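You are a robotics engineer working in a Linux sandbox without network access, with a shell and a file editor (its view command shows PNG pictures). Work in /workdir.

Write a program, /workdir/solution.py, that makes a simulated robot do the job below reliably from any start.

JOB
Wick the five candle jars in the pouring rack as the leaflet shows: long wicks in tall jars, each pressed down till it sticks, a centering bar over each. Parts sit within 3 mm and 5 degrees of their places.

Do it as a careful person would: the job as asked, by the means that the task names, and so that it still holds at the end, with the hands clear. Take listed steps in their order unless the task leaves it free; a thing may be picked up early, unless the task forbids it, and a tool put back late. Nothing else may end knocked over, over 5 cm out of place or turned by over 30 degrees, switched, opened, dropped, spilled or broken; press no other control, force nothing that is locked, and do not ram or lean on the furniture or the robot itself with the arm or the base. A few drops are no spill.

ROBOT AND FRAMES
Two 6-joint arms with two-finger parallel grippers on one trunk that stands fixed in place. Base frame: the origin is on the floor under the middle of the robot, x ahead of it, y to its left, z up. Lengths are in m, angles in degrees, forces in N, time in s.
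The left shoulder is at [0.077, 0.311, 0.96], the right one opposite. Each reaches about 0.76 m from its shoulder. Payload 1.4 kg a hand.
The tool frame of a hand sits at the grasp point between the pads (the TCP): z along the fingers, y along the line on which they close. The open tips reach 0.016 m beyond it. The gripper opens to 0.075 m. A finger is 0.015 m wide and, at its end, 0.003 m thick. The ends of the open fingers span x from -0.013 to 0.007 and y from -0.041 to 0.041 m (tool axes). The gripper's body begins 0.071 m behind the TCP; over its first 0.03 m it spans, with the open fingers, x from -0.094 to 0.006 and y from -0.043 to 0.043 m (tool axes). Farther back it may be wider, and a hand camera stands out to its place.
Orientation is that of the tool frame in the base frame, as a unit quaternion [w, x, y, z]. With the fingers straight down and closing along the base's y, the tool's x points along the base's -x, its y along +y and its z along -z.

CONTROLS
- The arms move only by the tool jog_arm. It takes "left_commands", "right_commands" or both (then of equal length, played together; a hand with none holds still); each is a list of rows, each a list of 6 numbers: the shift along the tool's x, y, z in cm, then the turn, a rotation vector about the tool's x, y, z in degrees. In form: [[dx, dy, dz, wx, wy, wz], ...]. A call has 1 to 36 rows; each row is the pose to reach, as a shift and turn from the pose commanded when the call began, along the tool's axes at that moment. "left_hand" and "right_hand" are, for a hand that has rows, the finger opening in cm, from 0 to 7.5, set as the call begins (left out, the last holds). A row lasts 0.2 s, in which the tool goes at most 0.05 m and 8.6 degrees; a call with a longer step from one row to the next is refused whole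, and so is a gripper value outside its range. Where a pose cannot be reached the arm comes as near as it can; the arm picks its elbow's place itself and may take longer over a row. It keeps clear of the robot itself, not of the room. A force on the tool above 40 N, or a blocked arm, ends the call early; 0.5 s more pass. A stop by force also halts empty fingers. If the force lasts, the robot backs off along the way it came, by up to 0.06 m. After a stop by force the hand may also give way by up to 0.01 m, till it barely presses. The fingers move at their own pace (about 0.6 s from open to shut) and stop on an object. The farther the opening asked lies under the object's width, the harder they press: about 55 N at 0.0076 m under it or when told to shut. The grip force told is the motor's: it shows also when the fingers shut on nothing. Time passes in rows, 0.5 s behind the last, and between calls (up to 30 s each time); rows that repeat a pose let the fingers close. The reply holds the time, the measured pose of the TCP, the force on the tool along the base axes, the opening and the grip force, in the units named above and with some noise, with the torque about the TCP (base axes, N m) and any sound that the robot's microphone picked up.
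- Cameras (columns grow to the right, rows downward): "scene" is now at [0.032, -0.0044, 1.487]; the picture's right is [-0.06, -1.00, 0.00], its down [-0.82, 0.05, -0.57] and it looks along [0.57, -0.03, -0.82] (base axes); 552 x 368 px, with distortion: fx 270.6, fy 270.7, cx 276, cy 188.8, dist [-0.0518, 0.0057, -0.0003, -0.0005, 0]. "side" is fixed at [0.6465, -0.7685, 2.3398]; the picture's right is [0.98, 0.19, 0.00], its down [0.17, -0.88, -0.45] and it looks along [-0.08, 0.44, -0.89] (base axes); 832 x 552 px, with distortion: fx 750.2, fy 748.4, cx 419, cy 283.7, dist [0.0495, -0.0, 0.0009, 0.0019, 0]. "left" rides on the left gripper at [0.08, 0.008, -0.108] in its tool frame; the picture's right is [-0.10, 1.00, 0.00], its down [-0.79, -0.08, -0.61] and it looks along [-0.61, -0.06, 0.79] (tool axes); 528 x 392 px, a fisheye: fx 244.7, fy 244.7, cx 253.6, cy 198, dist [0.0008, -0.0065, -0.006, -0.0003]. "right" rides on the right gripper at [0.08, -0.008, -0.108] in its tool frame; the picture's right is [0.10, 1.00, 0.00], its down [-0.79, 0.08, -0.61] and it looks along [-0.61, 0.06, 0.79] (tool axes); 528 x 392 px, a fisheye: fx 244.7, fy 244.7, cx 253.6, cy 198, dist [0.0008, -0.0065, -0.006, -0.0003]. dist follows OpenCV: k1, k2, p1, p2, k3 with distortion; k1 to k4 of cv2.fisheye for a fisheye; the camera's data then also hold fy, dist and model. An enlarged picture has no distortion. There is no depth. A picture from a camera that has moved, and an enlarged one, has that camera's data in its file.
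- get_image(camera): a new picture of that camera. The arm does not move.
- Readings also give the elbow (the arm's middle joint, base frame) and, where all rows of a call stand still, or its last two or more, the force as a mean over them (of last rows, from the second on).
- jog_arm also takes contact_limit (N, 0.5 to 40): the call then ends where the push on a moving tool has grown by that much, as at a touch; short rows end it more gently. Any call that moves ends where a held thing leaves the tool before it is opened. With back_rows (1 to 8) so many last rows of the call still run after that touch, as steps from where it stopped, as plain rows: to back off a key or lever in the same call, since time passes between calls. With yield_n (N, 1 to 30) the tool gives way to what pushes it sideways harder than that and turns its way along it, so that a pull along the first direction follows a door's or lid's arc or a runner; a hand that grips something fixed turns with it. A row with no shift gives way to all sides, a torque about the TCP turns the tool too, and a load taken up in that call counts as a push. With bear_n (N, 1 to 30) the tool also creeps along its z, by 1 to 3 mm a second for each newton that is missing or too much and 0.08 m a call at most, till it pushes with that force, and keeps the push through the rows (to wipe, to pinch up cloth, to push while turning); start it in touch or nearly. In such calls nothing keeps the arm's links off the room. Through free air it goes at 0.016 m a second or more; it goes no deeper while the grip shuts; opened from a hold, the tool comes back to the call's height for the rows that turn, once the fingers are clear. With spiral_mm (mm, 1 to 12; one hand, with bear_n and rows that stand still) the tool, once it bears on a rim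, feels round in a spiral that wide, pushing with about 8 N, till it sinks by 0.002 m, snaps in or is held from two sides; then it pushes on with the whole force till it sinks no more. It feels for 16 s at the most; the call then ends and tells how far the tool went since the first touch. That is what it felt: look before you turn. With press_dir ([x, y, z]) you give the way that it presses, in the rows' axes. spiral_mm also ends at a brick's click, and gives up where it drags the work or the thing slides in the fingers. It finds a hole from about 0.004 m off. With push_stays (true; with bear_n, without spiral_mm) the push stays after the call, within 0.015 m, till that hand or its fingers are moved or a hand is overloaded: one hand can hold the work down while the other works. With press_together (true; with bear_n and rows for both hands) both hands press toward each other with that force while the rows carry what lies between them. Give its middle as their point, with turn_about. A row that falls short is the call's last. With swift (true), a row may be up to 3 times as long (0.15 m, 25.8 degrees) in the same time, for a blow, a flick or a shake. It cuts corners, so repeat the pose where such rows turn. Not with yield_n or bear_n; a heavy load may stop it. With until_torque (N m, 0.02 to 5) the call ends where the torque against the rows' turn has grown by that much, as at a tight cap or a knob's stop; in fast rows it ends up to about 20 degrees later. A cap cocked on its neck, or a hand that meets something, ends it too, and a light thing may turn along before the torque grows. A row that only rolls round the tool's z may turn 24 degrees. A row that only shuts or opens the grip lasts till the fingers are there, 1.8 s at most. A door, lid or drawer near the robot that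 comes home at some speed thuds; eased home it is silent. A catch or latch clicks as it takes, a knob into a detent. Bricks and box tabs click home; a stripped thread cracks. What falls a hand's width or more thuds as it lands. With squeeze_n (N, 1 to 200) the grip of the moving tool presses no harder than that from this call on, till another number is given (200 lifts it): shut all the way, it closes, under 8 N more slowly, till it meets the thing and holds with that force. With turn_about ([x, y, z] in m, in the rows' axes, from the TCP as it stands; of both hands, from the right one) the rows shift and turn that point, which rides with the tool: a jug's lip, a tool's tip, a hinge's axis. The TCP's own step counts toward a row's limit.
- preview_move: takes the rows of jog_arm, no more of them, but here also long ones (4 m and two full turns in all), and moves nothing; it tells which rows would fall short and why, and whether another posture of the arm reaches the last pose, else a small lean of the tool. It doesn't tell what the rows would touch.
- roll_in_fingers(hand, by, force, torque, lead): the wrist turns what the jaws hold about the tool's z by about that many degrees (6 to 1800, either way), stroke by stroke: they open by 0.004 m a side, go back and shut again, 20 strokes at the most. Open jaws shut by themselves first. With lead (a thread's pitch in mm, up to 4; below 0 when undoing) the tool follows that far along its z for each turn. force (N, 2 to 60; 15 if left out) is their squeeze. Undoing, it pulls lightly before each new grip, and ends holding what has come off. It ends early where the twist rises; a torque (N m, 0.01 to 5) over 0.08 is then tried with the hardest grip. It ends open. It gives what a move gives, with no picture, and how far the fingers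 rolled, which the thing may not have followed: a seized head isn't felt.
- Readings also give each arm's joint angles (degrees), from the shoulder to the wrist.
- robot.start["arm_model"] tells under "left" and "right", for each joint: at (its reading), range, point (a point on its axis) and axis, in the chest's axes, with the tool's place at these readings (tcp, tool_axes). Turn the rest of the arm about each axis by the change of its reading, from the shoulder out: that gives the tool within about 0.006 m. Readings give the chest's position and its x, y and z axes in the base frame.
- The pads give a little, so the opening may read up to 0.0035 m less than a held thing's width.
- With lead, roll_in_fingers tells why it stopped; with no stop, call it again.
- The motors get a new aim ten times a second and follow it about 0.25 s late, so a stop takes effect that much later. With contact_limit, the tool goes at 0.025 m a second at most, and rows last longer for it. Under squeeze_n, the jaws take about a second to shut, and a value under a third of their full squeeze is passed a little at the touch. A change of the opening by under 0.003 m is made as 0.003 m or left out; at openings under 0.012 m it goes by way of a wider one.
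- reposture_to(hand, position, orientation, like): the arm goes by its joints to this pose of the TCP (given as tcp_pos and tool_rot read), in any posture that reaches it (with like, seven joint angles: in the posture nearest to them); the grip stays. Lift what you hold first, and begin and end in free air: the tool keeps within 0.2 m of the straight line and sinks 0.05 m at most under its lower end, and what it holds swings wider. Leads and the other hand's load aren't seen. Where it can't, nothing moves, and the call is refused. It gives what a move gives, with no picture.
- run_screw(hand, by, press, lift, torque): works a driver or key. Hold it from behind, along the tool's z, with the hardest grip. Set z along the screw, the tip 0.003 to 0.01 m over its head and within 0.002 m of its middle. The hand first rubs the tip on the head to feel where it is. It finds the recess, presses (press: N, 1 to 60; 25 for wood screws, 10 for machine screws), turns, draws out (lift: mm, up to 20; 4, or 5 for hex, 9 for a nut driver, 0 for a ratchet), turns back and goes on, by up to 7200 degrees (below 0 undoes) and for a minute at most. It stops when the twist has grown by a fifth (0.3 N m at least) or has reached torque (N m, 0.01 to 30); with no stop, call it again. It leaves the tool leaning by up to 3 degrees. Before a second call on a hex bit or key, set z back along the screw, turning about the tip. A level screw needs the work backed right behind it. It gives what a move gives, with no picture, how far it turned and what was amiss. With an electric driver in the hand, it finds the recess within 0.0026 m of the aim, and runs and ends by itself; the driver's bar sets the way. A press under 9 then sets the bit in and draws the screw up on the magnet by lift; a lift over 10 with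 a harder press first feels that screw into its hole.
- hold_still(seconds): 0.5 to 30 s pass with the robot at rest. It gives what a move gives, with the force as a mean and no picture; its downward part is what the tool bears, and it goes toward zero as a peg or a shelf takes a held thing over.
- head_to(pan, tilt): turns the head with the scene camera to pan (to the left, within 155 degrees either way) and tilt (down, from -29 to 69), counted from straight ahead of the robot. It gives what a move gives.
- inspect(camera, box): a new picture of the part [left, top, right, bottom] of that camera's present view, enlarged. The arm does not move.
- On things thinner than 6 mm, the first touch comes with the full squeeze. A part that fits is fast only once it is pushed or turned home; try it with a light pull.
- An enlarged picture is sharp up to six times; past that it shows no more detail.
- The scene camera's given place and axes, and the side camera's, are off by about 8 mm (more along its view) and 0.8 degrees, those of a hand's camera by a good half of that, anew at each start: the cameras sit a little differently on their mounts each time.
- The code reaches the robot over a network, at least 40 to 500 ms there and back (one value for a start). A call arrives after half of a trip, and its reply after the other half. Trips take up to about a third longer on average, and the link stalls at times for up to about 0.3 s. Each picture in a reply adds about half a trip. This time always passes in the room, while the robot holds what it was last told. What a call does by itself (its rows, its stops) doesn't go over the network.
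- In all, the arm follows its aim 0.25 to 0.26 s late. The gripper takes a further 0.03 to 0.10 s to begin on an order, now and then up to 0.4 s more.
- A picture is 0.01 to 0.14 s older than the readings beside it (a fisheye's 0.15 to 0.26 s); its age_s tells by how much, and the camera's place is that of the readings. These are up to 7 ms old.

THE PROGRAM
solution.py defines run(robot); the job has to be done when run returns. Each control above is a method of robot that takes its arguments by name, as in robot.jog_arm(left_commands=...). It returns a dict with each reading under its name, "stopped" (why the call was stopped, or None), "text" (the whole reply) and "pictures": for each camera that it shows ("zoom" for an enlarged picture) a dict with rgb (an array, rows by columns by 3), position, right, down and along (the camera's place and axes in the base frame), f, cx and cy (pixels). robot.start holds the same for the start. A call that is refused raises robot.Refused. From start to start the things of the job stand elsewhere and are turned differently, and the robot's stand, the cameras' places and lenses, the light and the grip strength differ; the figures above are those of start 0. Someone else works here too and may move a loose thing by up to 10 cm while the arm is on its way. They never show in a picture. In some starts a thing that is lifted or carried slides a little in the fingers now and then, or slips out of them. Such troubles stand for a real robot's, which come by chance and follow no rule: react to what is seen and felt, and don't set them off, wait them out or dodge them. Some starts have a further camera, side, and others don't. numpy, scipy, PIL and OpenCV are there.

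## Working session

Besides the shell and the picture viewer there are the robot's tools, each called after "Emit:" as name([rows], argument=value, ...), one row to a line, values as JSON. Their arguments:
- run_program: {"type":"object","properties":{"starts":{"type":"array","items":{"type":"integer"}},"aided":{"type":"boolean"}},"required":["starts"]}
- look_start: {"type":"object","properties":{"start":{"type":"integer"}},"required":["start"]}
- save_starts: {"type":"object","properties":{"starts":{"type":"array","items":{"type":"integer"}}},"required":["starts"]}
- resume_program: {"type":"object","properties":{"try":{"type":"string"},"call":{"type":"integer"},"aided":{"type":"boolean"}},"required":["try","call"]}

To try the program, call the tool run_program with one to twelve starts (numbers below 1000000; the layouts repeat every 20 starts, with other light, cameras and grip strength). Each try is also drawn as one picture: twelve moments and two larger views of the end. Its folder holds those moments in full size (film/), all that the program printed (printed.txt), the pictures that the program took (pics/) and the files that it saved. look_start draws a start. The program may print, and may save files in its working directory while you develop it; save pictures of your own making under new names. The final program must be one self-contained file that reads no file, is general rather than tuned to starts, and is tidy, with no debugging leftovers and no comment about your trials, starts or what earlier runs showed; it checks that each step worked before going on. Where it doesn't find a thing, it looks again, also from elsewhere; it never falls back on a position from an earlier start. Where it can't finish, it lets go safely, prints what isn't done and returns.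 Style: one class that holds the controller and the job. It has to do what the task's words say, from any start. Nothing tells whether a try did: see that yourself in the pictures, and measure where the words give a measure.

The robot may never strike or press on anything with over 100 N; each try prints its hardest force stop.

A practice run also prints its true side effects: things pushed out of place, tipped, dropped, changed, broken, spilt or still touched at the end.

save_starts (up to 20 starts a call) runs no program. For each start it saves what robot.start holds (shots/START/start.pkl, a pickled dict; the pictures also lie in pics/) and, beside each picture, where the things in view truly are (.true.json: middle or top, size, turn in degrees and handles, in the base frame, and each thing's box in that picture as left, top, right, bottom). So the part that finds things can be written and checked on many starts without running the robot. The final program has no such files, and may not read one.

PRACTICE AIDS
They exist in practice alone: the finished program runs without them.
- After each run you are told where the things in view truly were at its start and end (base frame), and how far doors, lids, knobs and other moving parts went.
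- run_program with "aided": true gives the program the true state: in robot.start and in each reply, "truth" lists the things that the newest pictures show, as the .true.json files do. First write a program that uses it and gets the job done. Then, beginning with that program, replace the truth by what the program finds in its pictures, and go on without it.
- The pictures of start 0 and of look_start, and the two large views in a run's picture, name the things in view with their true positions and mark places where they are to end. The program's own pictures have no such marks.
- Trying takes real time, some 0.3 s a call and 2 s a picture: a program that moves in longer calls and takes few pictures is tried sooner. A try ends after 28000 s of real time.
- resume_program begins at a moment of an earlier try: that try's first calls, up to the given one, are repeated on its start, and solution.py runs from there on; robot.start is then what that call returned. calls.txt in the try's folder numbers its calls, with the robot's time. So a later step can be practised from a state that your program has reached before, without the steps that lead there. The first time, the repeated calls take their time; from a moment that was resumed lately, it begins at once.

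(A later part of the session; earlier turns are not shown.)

```bash
cd /workdir && sed -n 205,245p src/a_head.py; cat src/b_vision.py src/c_filter.py
```

```text
    solids = [(solid, np.array([0, side * opening / 2, 0]))
              for side in (-1, 1) for solid in FINGERS[side]]
    return solids + [(solid, np.zeros(3)) for solid in PALM + (CAMERA_BODY if camera else [])]


def hand_gaps(tools, opening, points, most=0.02):
    """How far, up to `most`, each of a stack of tool poses keeps the hand from the points."""
    gaps = np.full(len(tools), most)
    if len(tools) and len(points):
        points = points[cKDTree(tools[:, :3, 3]).query(points)[0] < 0.25]
        local = ((points - tools[:, None, :3, 3]) @ tools[:, :3, :3]).astype(np.float32)
        which, near = np.nonzero(np.abs(local[..., 1]) < max(0.05, opening / 2 + 0.025) + most)
        local = local[which, near]
        for (corners, planes), shift in hand_solids(opening):
            boxed = ((local > corners.min(0) + shift - most)
                     & (local < corners.max(0) + shift + most)).all(1)
            outside = ((local[boxed] - shift) @ planes[:, :3].T + planes[:, 3]).max(1)
            np.minimum.at(gaps, which[boxed], outside)
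    return gaps


def hand_corners(opening):
    return np.vstack([corners + shift for (corners, _), shift in hand_solids(opening)])


def hidden_by_solid(eye, points, planes, margin):
    """Which sight lines pass through a convex solid grown by `margin`."""
    start = planes[:, :3] @ eye + planes[:, 3] - margin
    rate = (points - eye) @ planes[:, :3].T
    rate[np.abs(rate) < 1e-12] = 1e-12
    crossing = -start / rate
    enter = np.where(rate < 0, crossing, 0).max(1)
    leave = np.where(rate > 0, crossing, 1).min(1)
    return np.maximum(enter, 0) < np.minimum(leave, 1)


def hidden_by_tube(eye, points, inner, outer, low, high):
    """Which sight lines pass through the wall of an upright tube."""
    ray = points - eye
    rise = np.where(np.abs(ray[:, 2]) < 1e-9, 1e-9, ray[:, 2])
    ends = np.sort([(low - eye[2]) / rise, (high - eye[2]) / rise], axis=0)
# ---------------------------------------------------------------- pictures

def camera_pose(picture):
    axes = np.c_[picture["right"], picture["down"], picture["along"]]
    return frame(picture["position"], Rotation.from_matrix(axes).as_matrix())


def project(picture, camera, points):
    """The pixels at which a camera at this pose sees the points."""
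    x, y, z = np.moveaxis((points - camera[:3, 3]) @ camera[:3, :3], -1, 0)
    if picture.get("model") == "fisheye":
        off_axis = np.maximum(np.hypot(x, y), 1e-9)
        angle = np.arctan2(off_axis, z)
        bent = np.minimum(angle, 1.3) ** 2
        scale = angle * np.polyval([*picture["dist"][::-1], 1], bent) / off_axis
    else:
        scale = 1 / np.maximum(z, 1e-3)
    return np.stack([picture["cx"] + picture["f"] * x * scale,
                     picture["cy"] + picture["f"] * y * scale], axis=-1)


def picture_size(picture):
    return np.array(picture["rgb"].shape[1::-1])


def in_picture(picture, pixels):
    return ((pixels > 3) & (pixels < picture_size(picture) - 4)).all(-1)


def sample(image, pixels):
    pixels = pixels.astype(np.float32)
    return cv2.remap(image, pixels[..., 0], pixels[..., 1], cv2.INTER_LINEAR,
                     borderMode=cv2.BORDER_REPLICATE)


def edge_field(image, floor):
    """Edge strength (0 to 1) times the cosine and sine of twice the edge normal's angle."""
    across = cv2.Sobel(image, cv2.CV_32F, 1, 0, scale=1 / 8)
    down = cv2.Sobel(image, cv2.CV_32F, 0, 1, scale=1 / 8)
    xx, yy, xy = (across ** 2).sum(2), (down ** 2).sum(2), (across * down).sum(2)
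    return np.dstack([xx - yy, 2 * xy]) / (xx + yy + floor ** 2)[..., None]


def edge_maps(view, shrink):
    """How well an edge of each of 12 directions fits at each pixel of the shrunk picture."""
    if shrink not in view.maps:
        small, free = (cv2.resize(image, None, fx=1 / shrink, fy=1 / shrink, interpolation=cv2.INTER_AREA)
                       for image in (view.image, view.free))
        field = edge_field(small, 0.03) * free[..., None]
        field[[0, -1]] = field[:, [0, -1]] = 0
        strength = np.linalg.norm(field, axis=2)
        angles = np.arange(12) * np.pi / 6
        view.maps[shrink] = np.array([
            np.maximum(2 * (field @ np.float32([np.cos(a), np.sin(a)])) - strength, -0.3 * strength)
            for a in angles])
    return view.maps[shrink]


def outline_scores(view, pixels, normals, shrink):
    """How well outlines lie on edges; `pixels` is indexed by point, outline and coordinate."""
    maps = edge_maps(view, shrink)
    spots = (pixels.astype(np.float32) + 0.5) / shrink - 0.5
    direction = np.round(np.arctan2(normals[:, 1], normals[:, 0]) * 12 / np.pi).astype(int) % 12
    spots[..., 1] = spots[..., 1].clip(0, maps.shape[1] - 1) + direction[:, None] * maps.shape[1]
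    return cv2.remap(maps.reshape(-1, maps.shape[2]), spots, None, cv2.INTER_NEAREST).mean(0)


def square_grid(reach, pitch):
    steps = np.arange(-np.ceil(reach / pitch), np.ceil(reach / pitch) + 1) * pitch
    return np.stack(np.meshgrid(steps, steps), axis=2).reshape(-1, 2).astype(np.float32)


def best_shift(view, seen, reach, shrink):
    """The shift in the picture, up to `reach` pixels, that lays an outline best on edges."""
    every, shifts = 1 + len(seen.pixels) // 90, square_grid(min(reach, 85 * shrink), shrink)
    scores = outline_scores(view, seen.pixels[::every, None] + shifts, seen.normals[::every], shrink)
    return scores.max(), shifts[scores.argmax()]


def off_colour(view, part, pixels):
    """How far the colours at some pixels lie outside a part's range."""
    warmth = sample(view.warmth, pixels)
    return np.maximum(np.maximum(part.warmth[0] - warmth, warmth - part.warmth[1]), 0)


def colour_error(view, fit):
    if len(fit.swatch) < 3:
        return 0.0
    return np.median(off_colour(view, fit.part, project(view.picture, fit.camera, fit.swatch)[None]))


def own_edges(view, fit):
    """For each edge point of a fit, how well it is found on an edge that no other part has claimed."""
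    return fit.support * sample(view.free, project(view.picture, fit.camera, fit.points)[None])[0]


def merit(view, fit):
    """How sure it is that a fit shows a part."""
    return own_edges(view, fit).mean() * min(1, fit.share + 0.4) - 0.002 * fit.strain - 3 * colour_error(view, fit)


def evidence(view, fit):
    """How much of a picture a fit explains; of rival fits, the right one explains most."""
    return (own_edges(view, fit) - 0.38).sum() - 0.3 * fit.strain


def edge_peaks(view, pixels, normals, reach):
    """Edges along each normal: half-pixel offsets, strengths (0 to 1) and exact offsets."""
    offsets = np.arange(-2 * reach - 3, 2 * reach + 4) / 2
    line = pixels[:, None] + offsets[:, None] * normals[:, None]
    along = normals[:, None, ::-1] * [1, -1]
    profile = sum(sample(view.image, line + k * along) for k in (-3, -1.5, 0, 1.5, 3)) / 5
    slope = np.linalg.norm(profile[:, 3:] - profile[:, :-3], axis=2) / 1.5
    before, here, after = slope[:, :-2], slope[:, 1:-1], slope[:, 2:]
    offsets = offsets[1:-4] + 0.75
    strength = np.where((here >= before) & (here > after), here ** 2 / (here ** 2 + view.grain ** 2), 0)
    exact = offsets + 0.25 * (before - after) / np.minimum(before - 2 * here + after, -1e-9)
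    return offsets, strength, np.where(strength > 0, exact, offsets)


def settle(peaks, slopes, noise, prior, pull, starts, widths):
    """Pull trial twists onto the nearest edges, ever more sharply; return the best.

    `slopes` tells how each edge point moves along its normal with a twist. Also returns
    each point's edge offset and its support (0 to 1) at the best twist.
    """
    offsets, strength, exact = peaks
    points, twists = np.arange(len(slopes)), starts
    products = (slopes[:, :, None] * slopes[:, None, :]).reshape(-1, 36)

    def lookup(table):
        index = np.round((twists @ slopes.T - offsets[0]) * 2).astype(int)
        return table[points, np.clip(index, 0, len(offsets) - 1)]

    for width in widths:
        mass, moment = (gaussian_filter1d(table, 2 * width, axis=1, mode="constant") * 5 * width
                        for table in (strength, strength * exact))
        target, support = moment / np.maximum(mass, 1e-9), np.minimum(mass, 1)
        for _ in range(3):
            weight = lookup(support) / (noise ** 2 + 2 * max(width - widths[-1], 0) ** 2)
            normal = (weight @ products).reshape(-1, 6, 6) + prior
            right = (weight * lookup(target)) @ slopes + prior @ pull
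            twists = np.linalg.solve(normal, right[..., None])[..., 0]
    strain = (((twists - pull) @ prior) * (twists - pull)).sum(1)
    best = np.argmax(lookup(support).mean(1) - 0.004 * strain)
    return twists[best], lookup(target)[best], lookup(support)[best]


class CandleWicker:
    """The controller and the job."""

    def __init__(self, robot):
        self.robot = robot
        self.reply = robot.start
        self.random = np.random.default_rng(0)
        self.parts = []
        self.rack = None
        self.board = None
        self.stations = [{} for _ in LEAFLET_ORDER]
        self.models = {kind: [new_part(kind, size) for size in ((None,) if kind == "bar" else JAR_HEIGHT)]
                       for kind in KINDS}
        self.wanted = Counter(name_of(kind, size) for kind in KINDS for size in LEAFLET_ORDER)
        self.looked_at = []             # spots of the bench, and the directions they were seen along
        self.leads = []                 # where missing parts were last
        self.fallen = None              # a part that has just slipped out of a hand
        self.doubted = None             # a station at which something may have gone wrong
        self.attempt = None             # the hand and tool pose of the present step
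        self.mishaps = []               # those of the steps that failed
        self.failures = Counter()
        self.arms = {}
        self.unrest = 0                 # seconds to wait till a picture shows the arms at rest
        size = len(ARM_SPREAD)
        self.state = np.zeros(2 * size)
        self.covariance = np.diag(np.tile(ARM_SPREAD, 2) ** 2)
        for number, hand in enumerate(HANDS):
            arm = self.arms[hand] = arm_geometry(robot.start, hand)
            arm.states = np.arange(size) + number * size
            arm.reading = arm.command = self.reading(hand)
            arm.opening = robot.start[f"{hand}_width"]
            arm.holding = None
            arm.trim = np.zeros(6)
            arm.lens = robot.start["pictures"][hand]
            arm.mount = inverse(arm.reading) @ camera_pose(arm.lens)
            self.state[arm.states[SAG]] = USUAL_SAG

    # ------------------------------------------------------------ the filter

    def reading(self, hand):
        w, x, y, z = self.reply[f"{hand}_tool_rot"]
        return frame(self.reply[f"{hand}_tcp_pos"], Rotation.from_quat([x, y, z, w]).as_matrix())

    def true_tool(self, hand, reading):
        """Where the tool truly is at a reading, and how that depends on the state."""
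        arm = self.arms[hand]
        own = self.state[arm.states]
        joints = backward(arm, reading[None])[0][0]
        nominal, points, axes = forward(arm, joints)
        load = (np.cross(carry(nominal, [0, 0, -0.1]) - points, -UP) * axes).sum(1)[1:5]
        tool, points, axes = forward(arm, joints + own[OFFSET] + np.r_[0, own[SAG] * load, 0])
        tool = tool @ inverse(nominal) @ reading @ frame(own[TIP])
        foot = frame(arm.points[0])
        tool = nudged(nudged(foot, own[BASE]) @ inverse(foot) @ tool, own[PLAY])
        by_joint = np.vstack([np.cross(axes, tool[:3, 3] - own[BASE][:3] - points).T, axes.T])
        slopes = np.zeros((6, len(self.state)))
        slopes[:, arm.states] = np.hstack([
            by_joint, by_joint[:, 1:5] * load, lever(tool[:3, 3] - arm.points[0]),
            twice(tool[:3, :3])[:, :3], np.zeros((6, 6)), np.eye(6)])
        return tool, slopes

    def chained(self, parent, pose, states):
        """A frame given in its parent's frame: its world pose and dependence on the state."""
        origin, parent_slopes = self.locate(parent)
        world = origin @ pose
        slopes = lever(world[:3, 3] - origin[:3, 3]) @ parent_slopes
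        slopes[:, states] += twice(origin[:3, :3])
        return world, slopes

    def locate(self, item):
        """World pose, and its dependence on the state, of a part, a hand or the world (None)."""
        if item is None:
            return np.eye(4), np.zeros((6, len(self.state)))
        if isinstance(item, str):
            return self.true_tool(item, self.arms[item].reading)
        return self.chained(item.parent, nudged(item.pose, self.state[item.states]), item.states)

    def where(self, item):
        return self.locate(item)[0]

    def camera(self, hand):
        arm = self.arms[hand]
        states = arm.states[MOUNT]
        return self.chained(hand, nudged(arm.mount, self.state[states]), states)

    def relative(self, hand, item):
        """The camera's pose, an item's pose, and how the item moves as that camera sees it."""
        (camera, camera_slopes), (pose, slopes) = self.camera(hand), self.locate(item)
        return camera, pose, slopes - lever(pose[:3, 3] - camera[:3, 3]) @ camera_slopes

    def add_part(self, part, pose, spread):
        """Enter a part at a world pose, or start its estimate afresh there."""
        if not hasattr(part, "states"):
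            part.states = np.arange(6) + len(self.state)
            self.state = np.r_[self.state, np.zeros(6)]
            self.covariance = np.pad(self.covariance, (0, 6))
        if not any(part is known for known in self.parts):
            self.parts.append(part)
        part.pose, part.parent, part.play = pose, None, NUDGE
        self.state[part.states] = 0
        self.covariance[part.states] = self.covariance[:, part.states] = 0
        self.loosen(part, spread)

    def loosen(self, part, spread, axes=np.eye(3)):
        """Allow for a part having moved by `spread` along and about the given world axes."""
        mapping = twice(self.where(part.parent)[:3, :3].T @ axes) * np.array(spread)
        self.covariance[np.ix_(part.states, part.states)] += mapping @ mapping.T

    def attach(self, part, parent):
        """From now on the part moves with `parent`."""
        (pose, slopes), (origin, parent_slopes) = self.locate(part), self.locate(parent)
        mapping = np.eye(len(self.state))
        mapping[part.states] = twice(origin[:3, :3].T) @ (
            slopes - lever(pose[:3, 3] - origin[:3, 3]) @ parent_slopes)
        self.covariance = mapping @ self.covariance @ mapping.T
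        part.pose, part.parent = inverse(origin) @ pose, parent
        self.state[part.states] = 0

    def correct(self, measure):
        """An iterated Kalman step; `measure` gives errors of unit spread and their slopes."""
        before = self.state.copy()
        for _ in range(3):
            error, slopes = measure()
            error = error + slopes @ (self.state - before)
            shared = self.covariance @ slopes.T
            gain = shared @ np.linalg.inv(slopes @ shared + np.eye(len(error)))
            self.state = before + gain @ error
        self.covariance -= gain @ shared.T
        self.covariance = (self.covariance + self.covariance.T) / 2
        for part in self.parts:
            twist, axis = self.state[part.states], part.pose[:3, 2]
            twist[3:] -= part.round * axis * (axis @ twist[3:])
            part.pose = nudged(part.pose, twist)
            self.state[part.states] = 0

    def constrain(self, part, support, pose, spread):
        """The part lies at `pose` in the frame of `support`, within `spread` per axis."""
        def measure():
            (actual, slopes), (origin, origin_slopes) = self.locate(part), self.locate(support)
            weights = twice(origin[:3, :3].T) / np.array(spread)[:, None]
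            slopes = slopes - lever(actual[:3, 3] - origin[:3, 3]) @ origin_slopes
            return weights @ twist_between(actual, origin @ pose), weights @ slopes
        self.correct(measure)

    def note_motion(self, hand, reading):
        """The part of an arm's error that no model explains is forgotten as the arm moves on."""
        arm = self.arms[hand]
        change = twist_between(arm.reading, reading)
        travel = np.linalg.norm(change[:3]) + 0.2 * np.linalg.norm(change[3:])
        arm.reading = reading
        if travel > 0.3 * MM:
            kept, states = np.exp(-0.02 - travel / 0.2), arm.states[PLAY]
            self.state[states] *= kept
            self.covariance[states] *= kept
            self.covariance[:, states] *= kept
            self.covariance[states, states] += (1 - kept ** 2) * PLAY_SPREAD ** 2

    # ------------------------------------------------------------ seeing

    def new_view(self, hand, picture):
        self.note_motion(hand, camera_pose(picture) @ inverse(self.arms[hand].mount))
        image = cv2.GaussianBlur(np.log(picture["rgb"].astype(np.float32) + 20), (0, 0), 0.8)
        steps = np.linalg.norm(np.diff(image[::3], axis=1), axis=2)
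        grain = max(0.008, 2.5 * float(np.percentile(steps, 40)))
        return SimpleNamespace(hand=hand, picture=picture, image=image, grain=grain, maps={},
                               warmth=image[..., 0] - image[..., 2], free=np.ones(image.shape[:2], np.float32))

    def look(self, hand, points):
        """A picture from a hand, enlarged to show the given world points."""
        time.sleep(self.unrest)
        self.unrest = 0
        lens = self.arms[hand].lens
        pixels = project(lens, self.camera(hand)[0], points)
        low = np.array([lens["cx"], lens["cy"]]) - LENS_FIELD
        high = np.minimum(low + 2 * LENS_FIELD, picture_size(lens) - 1)
        pixels = np.clip(pixels, low, high)
        half = np.maximum(np.ptp(pixels, axis=0) / 2 + 8, 40)
        middle = np.clip((pixels.min(0) + pixels.max(0)) / 2, low + 40, high - 40)
        box = np.r_[np.maximum(middle - half, low), np.minimum(middle + half, high)]
        reply = self.robot.inspect(camera=hand, box=[int(side) for side in box])
        return self.new_view(hand, reply["pictures"]["zoom"])

    def screens(self, but=None):
        """A test for which world points are hidden from an eye by the hands or known parts."""
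        hands = [(inverse(self.where(hand)), hand_solids(self.arms[hand].opening, camera=False))
                 for hand in HANDS]
        others = [(part, self.where(part)) for part in self.parts if part is not but]

        def hidden(eye, points):
            result = np.zeros(len(points), bool)
            for into, solids in hands:
                local_eye, local = carry(into, eye), carry(into, points)
                for (_, planes), shift in solids:
                    result |= hidden_by_solid(local_eye - shift, local - shift, planes, 0.8 * MM)
            rays = unit(points - eye)
            for part, pose in others:
                offset = carry(pose, UP * part.height / 2) - eye
                if part.kind in ("rack", "board") or np.linalg.norm(np.cross(rays, offset), axis=1).min() < 0.05:
                    into = inverse(pose)
                    result |= hidden_by_part(part, carry(into, eye), carry(into, points), own=False)
            return result
        return hidden

    def seen_edges(self, view, camera, part, pose, hidden):
        """The part's visible edge points: their places, pixels, normals and edge numbers, and
        their share of all that face the camera."""
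        eye = carry(inverse(pose), camera[:3, 3])
        points, facing = outline(part.edges, eye)
        if part.kind != "fingers":
            facing &= ~hidden_by_part(part, eye, points, own=True)
        points, tangents = carry(pose, points[facing]), part.edges[facing, 3:6] @ pose[:3, :3].T
        pixels = project(view.picture, camera, points)
        along = project(view.picture, camera, points + 1e-4 * tangents) - pixels
        shown = in_picture(view.picture, pixels)
        if hidden is not None and shown.any():
            shown[shown] = ~hidden(camera[:3, 3], points[shown])
        return SimpleNamespace(points=points[shown], pixels=pixels[shown], share=shown.mean(),
                               normals=unit(along[shown, ::-1] * [1, -1]),
                               numbers=part.edges[facing, -1][shown].astype(int))

    def pixel_slopes(self, view, camera, pose, points):
        """How the points' pixels move with a twist of the part."""
        pixels = project(view.picture, camera, points)
        by_shift = np.stack([project(view.picture, camera, points + 1e-5 * axis) - pixels
                             for axis in np.eye(3)], axis=2) / 1e-5
        return np.concatenate([by_shift, np.cross((points - pose[:3, 3])[:, None], by_shift)], axis=2)

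    def refine(self, view, camera, part, pose, expected, spread, reach, hidden):
        """Fit a part's edges from a pose that is within `reach` pixels of the truth."""
        prior = np.linalg.inv(spread)
        for trials, reach in ((40, reach), (12, min(reach, 4)), (1, 2)):
            seen = self.seen_edges(view, camera, part, pose, hidden)
            count = len(seen.points)
            if count < 15:
                return None
            slopes = np.einsum("ni,nij->nj", seen.normals, self.pixel_slopes(view, camera, pose, seen.points))
            scale = np.linalg.norm(slopes[:, :3], axis=1)
            noise = np.hypot(0.25, 0.08 * MM * scale) * np.sqrt(max(count / 25, 1))
            width = float(np.clip(0.2 * MM * np.median(scale), 0.7, 1.6))
            scatter = np.linalg.inv(prior + 15 * slopes.T @ slopes / count / reach ** 2)
            starts = self.random.normal(size=(trials, 6)) @ np.linalg.cholesky(scatter).T
            starts[0] = 0
            widths = [w for w in (reach / 3, reach / 5) if w > width] + [width]
            twist, target, support = settle(edge_peaks(view, seen.pixels, seen.normals, int(reach) + 3),
                                            slopes, noise, prior, twist_between(pose, expected), starts, widths)
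            pose = nudged(pose, twist)
        # Besides the noise of its points, each edge as a whole may lie a little off the model.
        weights = np.sqrt(support) / noise
        bias = np.eye(seen.numbers.max() + 1)[seen.numbers] * (weights * np.hypot(0.2, 0.15 * MM * scale))[:, None]
        sizes = (bias ** 2).sum(0)
        rows = np.c_[slopes, target - slopes @ twist] * weights[:, None]
        rows -= bias @ (((1 - (1 + sizes) ** -0.5) / np.maximum(sizes, 1e-12))[:, None] * (bias.T @ rows))
        left, values, right = np.linalg.svd(rows[:, :6], full_matrices=False)
        strain, swatch = twist_between(expected, pose), carry(pose, part.swatch)
        if hidden is not None:
            swatch = swatch[in_picture(view.picture, project(view.picture, camera, swatch))
                            & ~hidden(camera[:3, 3], swatch)]
        return SimpleNamespace(pose=pose, camera=camera, quality=support.mean(), share=seen.share,
                               strain=strain @ prior @ strain, weights=values[:, None] * right,
                               error=left.T @ rows[:, 6], points=seen.points, support=support, part=part,
                               expected=expected, spread=spread, swatch=swatch)

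    def match(self, view, camera, part, guess, spread, hidden):
        """The best fit of a part near a guessed pose, or None if it is out of sight."""
        points = self.seen_edges(view, camera, part, guess, None).points
        if len(points) < 15:
            return None
        moves = self.pixel_slopes(view, camera, guess, points[::4])
        mean = moves.mean(0)
        shift_spread = mean @ spread @ mean.T
        by_shift = spread @ mean.T @ np.linalg.inv(shift_spread)
        rest = spread - by_shift @ mean @ spread
        reach = 3 * np.sqrt(np.linalg.eigvalsh(shift_spread)[-1])
        warp = 2.5 * np.sqrt(np.einsum("nij,jk,nik->n", moves, rest, moves).mean())
        if max(reach, warp) < 8:
            return self.refine(view, camera, part, guess, guess, spread, max(reach, warp, 4), hidden)
        size = np.ptp(project(view.picture, camera, points), axis=0).max()
        shrink, trials = int(np.clip(max(reach / 25, size / 130), 1, 6)), []
        for number in range(int(np.clip((warp / shrink) ** 2, 1, 80))):
            twist = self.random.multivariate_normal(np.zeros(6), rest, check_valid="ignore")
            pose = nudged(guess, twist) if number else guess
            seen = self.seen_edges(view, camera, part, pose, hidden)
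            if len(seen.pixels) >= 15:
                score, shift = best_shift(view, seen, reach, shrink)
                trials.append((score, nudged(pose, by_shift @ shift)))
        fits = [self.refine(view, camera, part, pose, guess, spread,
                            np.clip(warp, 2 + shrink, 4 + 2.5 * shrink), hidden)
                for _, pose in sorted(trials, key=lambda trial: -trial[0])[:4]]
        return max(filter(None, fits), key=lambda fit: fit.quality - 0.004 * fit.strain, default=None)

    def misfit(self, hand, item, fit):
        """How a fit differs from the filter's estimate: errors of unit spread and their slopes."""
        camera, pose, slopes = self.relative(hand, item)
        weights = fit.weights @ twice(fit.camera[:3, :3] @ camera[:3, :3].T)
        seen = camera @ inverse(fit.camera) @ fit.pose
        return weights @ twist_between(pose, seen) + fit.error, weights @ slopes

    def surprise(self, hand, item, fit):
        error, slopes = self.misfit(hand, item, fit)
        return error @ np.linalg.solve(slopes @ self.covariance @ slopes.T + np.eye(6), error)

    def absorb(self, hand, item, fit):
        """Feed a fit of a part, or of the hand's own fingers, to the filter."""
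        self.correct(lambda: self.misfit(hand, item, fit))

    def fit_known(self, view, item, model=None, slack=(0.15 * MM, 0.15 * DEG)):
        """Fit a part (or another model in the item's place) where the filter expects it."""
        camera, pose, slopes = self.relative(view.hand, item)
        spread = 2 * slopes @ self.covariance @ slopes.T + np.diag(np.repeat(slack, 3) ** 2)
        hidden = None if item in HANDS else self.screens(but=item)
        return self.match(view, camera, model or item, pose, spread, hidden)
```

```bash
cd /workdir && cat src/d_track.py src/e_move.py
```

```text
    def calibrate_camera(self, hand):
        """Find how the camera sits on its hand, from the fingers at two openings."""
        for opening in (0.04, 0.075):
            self.set_opening(hand, opening)
            fingers = SimpleNamespace(kind="fingers", swatch=np.zeros((0, 3)),
                                      edges=numbered(finger_edges(self.arms[hand].opening)))
            view = self.look(hand, carry(self.where(hand), fingers.edges[fingers.edges[:, 2] > -0.025, :3]))
            fit = self.fit_known(view, hand, fingers)
            if fit is None or fit.quality < FAIR_FIT:
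                return False
            self.absorb(hand, hand, fit)
        return True

    def track(self, view, part, wide=False):
        """Update a part from a view; with `wide`, allow for it having slid or tipped.

        Returns True if it was found, False if it is missing, None if it is out of sight.
        """
        fit, moved = self.fit_known(view, part), part.play
        if fit is None or fit.share < {"rack": 0.06, "wick": 0.15}.get(part.kind, 0.25):
            return None
        for slack, play in [(NUDGE, part.play)] + [(SLIDE, SLIDE)] * wide:
            if fit.quality < (SURE_FIT if slack is NUDGE else 0.65) or fit.strain > 15:
                wider = self.fit_known(view, part, slack=slack)
                if wider and wider.quality > fit.quality + 0.08 and wider.share > 0.7 * fit.share:
                    fit, moved = wider, play
        if fit.quality < FAIR_FIT or (part.parent is None and part.grips and colour_error(view, fit) > 0.15):
            return False
        self.loosen(part, np.repeat([0.03 * MM, 0.02 * DEG], 3))
        states = self.arms[view.hand].states[PLAY]
        for share in (0.1, 0.25, 0.5, 1, 2):
            if self.surprise(view.hand, part, fit) > 25:
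                self.loosen(part, share * np.repeat(moved, 3))
                self.covariance[states, states] += (2 * share * PLAY_SPREAD) ** 2 * (part.parent != view.hand)
        self.absorb(view.hand, part, fit)
        return True

    def outline_of(self, part):
        return carry(self.where(part), part.skin)

    def observe(self, hand, parts, points=None, wide=False):
        """Look closely at some parts; tell for each what `track` found."""
        if points is None:
            points = np.vstack([self.outline_of(part) for part in parts])
        view = self.look(hand, points)
        return [self.track(view, part, wide) for part in parts]

    def check_length(self, hand, wick):
        """Look closely whether a wick is a short or a long one, and correct it."""
        view = self.look(hand, np.vstack([carry(self.where(wick), model.skin) for model in self.models["wick"]]))
        fits = [self.fit_known(view, wick, model, slack=(MM, DEG)) for model in self.models["wick"]]
        if all(fits):
            best = max(fits, key=lambda fit: evidence(view, fit) + 3 * (fit.part.size == wick.size))
            vars(wick).update(vars(best.part))
        return view

    def rest_on_bench(self, part):
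        """If a part stands level at about the height of the board or table, it stands on it."""
        pose = self.where(part)
        gap = self.edge_gap(pose[:3, 3])
        top = BOARD if gap > 0 else TABLE
        if tilt_of(pose) < (2 if abs(gap) < 0.03 else 4) * DEG and abs(pose[2, 3] - top) < 4 * MM:
            self.constrain(part, None, level_frame([*pose[:2, 3], top], yaw_of(pose)),
                           [1, 1, (0.3 if gap > 0 else 0.8) * MM, 0.15 * DEG, 0.15 * DEG, 10])

    # ------------------------------------------------------------ moving

    def jog(self, hand, commands, **options):
        """Send an arm through commanded poses. Returns why it stopped early, or None."""
        arm = self.arms[hand]
        for first in range(0, len(commands), 24):
            batch, into = commands[first:first + 24], inverse(arm.command)
            rows = [(twist_between(np.eye(4), into @ pose) / np.repeat([0.01, DEG], 3)).tolist()
                    for pose in batch]
            self.reply = self.robot.jog_arm(**{f"{hand}_commands": rows}, **options)
            for side in HANDS:
                self.note_motion(side, self.reading(side))
                self.arms[side].opening = self.reply[f"{side}_width"]
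            arm.command, self.unrest = batch[-1], 0.35
            if self.reply["stopped"]:
                arm.command = arm.reading
                return self.reply["stopped"]
        return None

    def set_opening(self, hand, opening, **options):
        opening = min(opening, 0.075)
        if opening == 0 or abs(opening - self.arms[hand].opening) > 1.5 * MM:
            self.jog(hand, [self.arms[hand].command], **{f"{hand}_hand": 100 * opening}, **options)

    def reading_for(self, hand, tool):
        """What the arm has to read for its tool to be truly at this pose."""
        reading = tool
        for _ in range(3):
            reading = reading @ inverse(self.true_tool(hand, reading)[0]) @ tool
        return reading

    def command_for(self, hand, tool, push=0.0):
        """The command that brings the soft arm to a tool pose, pressing down with `push` N."""
        arm, reading = self.arms[hand], self.reading_for(hand, tool)
        joints = backward(arm, reading[None])[0][0]
        nominal, points, axes = forward(arm, joints)
        force = UP * ((arm.holding.weight if arm.holding else 0) - push)
        torques = (np.cross(nominal[:3, 3] - points, force) * axes).sum(1)
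        return forward(arm, joints + torques / STIFFNESS)[0] @ inverse(nominal) @ reading

    def follow(self, hand, commands):
        """Send an arm through commands that should neither stop it nor cost it its load."""
        stopped = self.jog(hand, commands)
        self.check_grip(hand)
        if stopped:
            raise RuntimeError(f"the {hand} arm was stopped: {stopped}")

    def steer(self, hand, tool, push=0.0, pace=0.012, rest=0):
        """Move straight to a nearby tool pose. Returns the twist by which it was missed."""
        arm = self.arms[hand]
        command = nudged(self.command_for(hand, tool, push), arm.trim)
        self.follow(hand, between(arm.command, command, pace, 4 * DEG) + [command] * rest)
        return twist_between(self.where(hand), tool)

    def trim_by(self, hand, miss, gains):
        """Add a share of a miss to the correction for the joints' friction."""
        trim = self.arms[hand].trim + miss * gains
        self.arms[hand].trim = np.r_[capped(trim[:3], 0.012), capped(trim[3:], 2 * DEG)]

    def align(self, hand, tool, within, height):
        """Steer to a tool pose until the hand is within the given distances of it."""
        for _ in range(6):
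            miss = self.steer(hand, tool)
            aside, off, askew = np.linalg.norm(miss[:2]), abs(miss[2]), np.linalg.norm(miss[3:])
            if aside < within and off < height and askew < 0.8 * DEG:
                break
            self.trim_by(hand, miss, np.repeat([0.8 if aside > 1.5 * MM else 0.5,
                                                0.7 * (off > 0.7 * height),
                                                0.6 * (askew > 0.5 * DEG)], [2, 1, 3]))
        if max(aside, off) > 4 * MM:
            raise RuntimeError(f"the {hand} hand doesn't get to its place")

    def check_grip(self, hand):
        arm = self.arms[hand]
        part = arm.holding
        if part is not None and arm.opening < max(arm.held_width - 4 * MM, 0.6 * MM):
            self.attach(part, None)
            arm.holding, self.fallen = None, part
            raise RuntimeError(f"the {part.name} slipped out of the {hand} hand")

    def joints_for(self, hand, tools):
        """Joint angles for a stack of true tool poses, and how much room the limits leave."""
        arm = self.arms[hand]
        own = self.state[arm.states]
        joints, bend = backward(arm, shifted(tools, -own[BASE][:3]))
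        read = joints - own[OFFSET]
        room = np.minimum(read - arm.limits[:, 0], arm.limits[:, 1] - read).min(1)
        return joints, np.minimum(room, (bend - LEAST_BEND) / 2)

    def arm_balls(self, hand, tool):
        """Balls (x, y, z, radius) that cover an arm with its tool at this pose."""
        points = forward(self.arms[hand], self.joints_for(hand, tool[None])[0][0])[1]
        links = np.vstack([np.linspace(points[k], points[k + 1], 4) for k in (1, 2, 3)])
        return np.vstack([np.c_[links, np.full(len(links), 0.055)],
                          np.c_[carry(tool, HAND_BALLS[:, :3]), HAND_BALLS[:, 3]]])

    def gap_to_other_arm(self, hand, tools, others=None):
        """How far the arm stays from the other one, as it stands or at the given tool poses."""
        other = OTHER[hand]
        theirs = np.vstack([self.arm_balls(other, tool) for tool in others or [self.where(other)]])
        own = np.array([self.arm_balls(hand, tool) for tool in tools])
        return (np.linalg.norm(own[:, :, None, :3] - theirs[:, :3], axis=3)
                - own[:, :, None, 3] - theirs[:, 3]).min(axis=(1, 2))

    def obstacles(self, but=()):
        """Surface points of all known things, save the given and the held ones."""
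        return np.vstack([np.zeros((0, 3))] + [
            self.outline_of(part) for part in self.parts
            if part.parent not in HANDS and not any(part is other for other in but)])

    def room_gaps(self, points, farthest):
        """How far points stay above the bench, and from what stands behind it and the robot's body.

        Nothing is taken to stand close behind `farthest`, the x of a place that is known to be free.
        """
        floor, back = BOARD, 0.57 if self.rack is None else self.where(self.rack)[0, 3] + 0.07
        if self.board is not None:
            pose = self.where(self.board)
            over = (np.abs(carry(inverse(pose), points)[..., :2]) < np.array(BOARD_HALF) + 2 * MM).all(-1)
            floor, back = np.where(over, BOARD, TABLE), pose[0, 3] + BOARD_HALF[0] + 0.02
        (x, y, z), shoulder = np.moveaxis(points, -1, 0), self.arms["left"].points[0]
        return z - floor, np.min([max(back, farthest + 0.043) + 0.2 * (z - BOARD) - x,
                                  np.maximum(x - STAND_FRONT, z - STAND_TOP),
                                  np.hypot(x - shoulder[0], np.abs(y) - shoulder[1]) - SHOULDER_RADIUS], axis=0)

    def path_gaps(self, hand, path, obstacles):
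        """How far the hand, and what it holds, stay from everything at each pose of a path."""
        arm = self.arms[hand]
        points, gaps = hand_corners(arm.opening), hand_gaps(path, arm.opening, obstacles, 0.03)
        if arm.holding is not None:
            load = carry(arm.holding.pose, arm.holding.skin)
            points = np.vstack([points, load])
            gaps = np.minimum(gaps, cKDTree(obstacles).query(carry(path, load))[0].min(1) - 3 * MM)
        above, around = self.room_gaps(carry(path, points), path[[0, -1], 0, 3].max() + 0.007)
        return np.minimum(gaps, np.minimum(above, around).min(1))

    def tool_at(self, hand, joints):
        arm = self.arms[hand]
        return shifted(forward(arm, joints)[0], self.state[arm.states[BASE]][:3])

    def within_reach(self, hand, tools):
        """The poses, changed where need be so that no joint comes to its end."""
        arm = self.arms[hand]
        low, high = (arm.limits + [2 * DEG, -2 * DEG]).T + self.state[arm.states[OFFSET]]
        return np.array([tool if room > 2 * DEG else self.tool_at(hand, np.clip(joints, low, high))
                         for tool, joints, room in zip(tools, *self.joints_for(hand, tools))])

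    def plan_path(self, hand, goal):
        """The lowest free way to a tool pose, as legs up, across and down; None if there is none."""
        start, obstacles = self.where(hand), self.obstacles()
        ends = np.array([start, goal])
        joints = self.joints_for(hand, ends)[0]
        count = int(max(np.abs(joints[1] - joints[0]).max() / (2 * DEG),
                        np.linalg.norm(goal[:3, 3] - start[:3, 3]) / 0.008)) + 2
        sweep = np.array([start] + [self.tool_at(hand, angles) for angles in np.linspace(*joints, count)[1:-1]] + [goal])
        end_gaps = np.minimum(self.path_gaps(hand, ends, obstacles) - 1.5 * MM, 0.016)
        best = (-0.008, None)
        for height in np.arange(0, 0.22, 0.015) + min(start[2, 3], goal[2, 3]):
            across = sweep.copy()
            across[:, 2, 3] = np.maximum(np.linspace(start[2, 3], goal[2, 3], count), height)
            moved = np.abs(across - sweep)[:, 2, 3] > MM
            if moved.any():
                across[moved] = self.within_reach(hand, across[moved])
            legs = [between(start, across[0], 0.008, 2 * DEG), list(across),
                    between(across[-1], goal, 0.008, 2 * DEG)]
            path = np.array(sum(legs, []))
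            away = np.linalg.norm((path[:, None, :3, 3] - ends[:, :3, 3])[..., :2], axis=2)
            away += 0.2 * np.linalg.norm(path[:, None, :3, :3] - ends[:, :3, :3], axis=(2, 3))
            wanted = np.minimum((end_gaps + 0.4 * away).min(1), 0.016)
            spare = (self.path_gaps(hand, path, obstacles) - wanted).min()
            best = max(best, (spare, legs), key=lambda option: option[0])
            if spare >= 0:
                break
        return best[1]

    def travel(self, hand, goal, make_way=True):
        """Go to a tool pose by a free way; the other arm makes room if need be."""
        legs = self.plan_path(hand, goal)
        if legs is None:
            raise RuntimeError(f"there is no free way for the {hand} hand")
        poses = sum(legs, [])[::3] + [goal, shifted(goal, -UP * PICK_RISE)]
        if make_way and self.gap_to_other_arm(hand, poses).min() < 0.02:
            self.park(OTHER[hand])
        self.run_legs(hand, legs)

    def travel_to_best(self, hand, tools, scores):
        """Go to the best of some tool poses that has a free way to it. Returns its index, or None."""
        for index in np.argsort(-scores)[:8]:
            if self.plan_path(hand, tools[index]):
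                self.travel(hand, tools[index])
                return index
        return None

    def run_legs(self, hand, legs):
        arm = self.arms[hand]
        pace = 0.03 if arm.holding else 0.042
        for leg in legs:
            if any(extent(twist_between(self.where(hand), leg[-1])) > (5 * MM, 1.5 * DEG)):
                commands = [arm.command]
                for tool in leg[2:-1:3] + leg[-1:]:
                    commands += between(commands[-1], self.command_for(hand, tool), pace, 7.5 * DEG)
                arm.trim = np.zeros(6)
                self.follow(hand, commands[1:] + commands[-1:])
                # The robot's own command is never told: draw its estimate towards the readings.
                drift = twist_between(arm.command, self.command_for(hand, self.where(hand)))
                arm.command = nudged(arm.command, 0.25 * np.r_[capped(drift[:3], 0.01), capped(drift[3:], 1.5 * DEG)])

    def back_off(self, hand):
        """Raise open fingers from whatever lies between them."""
        tool = self.where(hand)
        if tool[2, 3] < BOARD + 0.15:
            self.steer(hand, self.within_reach(hand, shifted(tool[None], PICK_RISE * way_out(tool)))[0])

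    def park(self, hand):
        """Draw a hand back to its own side, well above everything."""
        side = 1 if hand == "left" else -1
        goal = tool_frame([0.29, side * 0.44, BOARD + 0.22], side * 20 * DEG, 0)
        if np.linalg.norm(self.where(hand)[:3, 3] - goal[:3, 3]) > 0.02:
            self.travel(hand, goal, make_way=False)

    def vantages(self, hand, target, distances, leans, height=0.0):
        """Free tool poses from which the camera sees a point clear of the fingers."""
        arm = self.arms[hand]
        sight = np.array([-np.sin(14 * DEG), 0, np.cos(14 * DEG)])
        tools = np.array([tool_frame(target, heading, lean * DEG) @ frame(-arm.mount[:3, 3] - distance * sight)
                          for heading in np.arange(24) * 15 * DEG for lean in leans for distance in distances])
        tools = tools[(self.joints_for(hand, tools)[1] > 6 * DEG) & (tools[:, 2, 3] > BOARD + height)]
        above, around = self.room_gaps(carry(tools, hand_corners(0.075)), target[0])
        free = np.minimum(np.minimum(above, around).min(1), hand_gaps(tools, 0.075, self.obstacles(), 0.03))
        return tools[free > 0.018]
```

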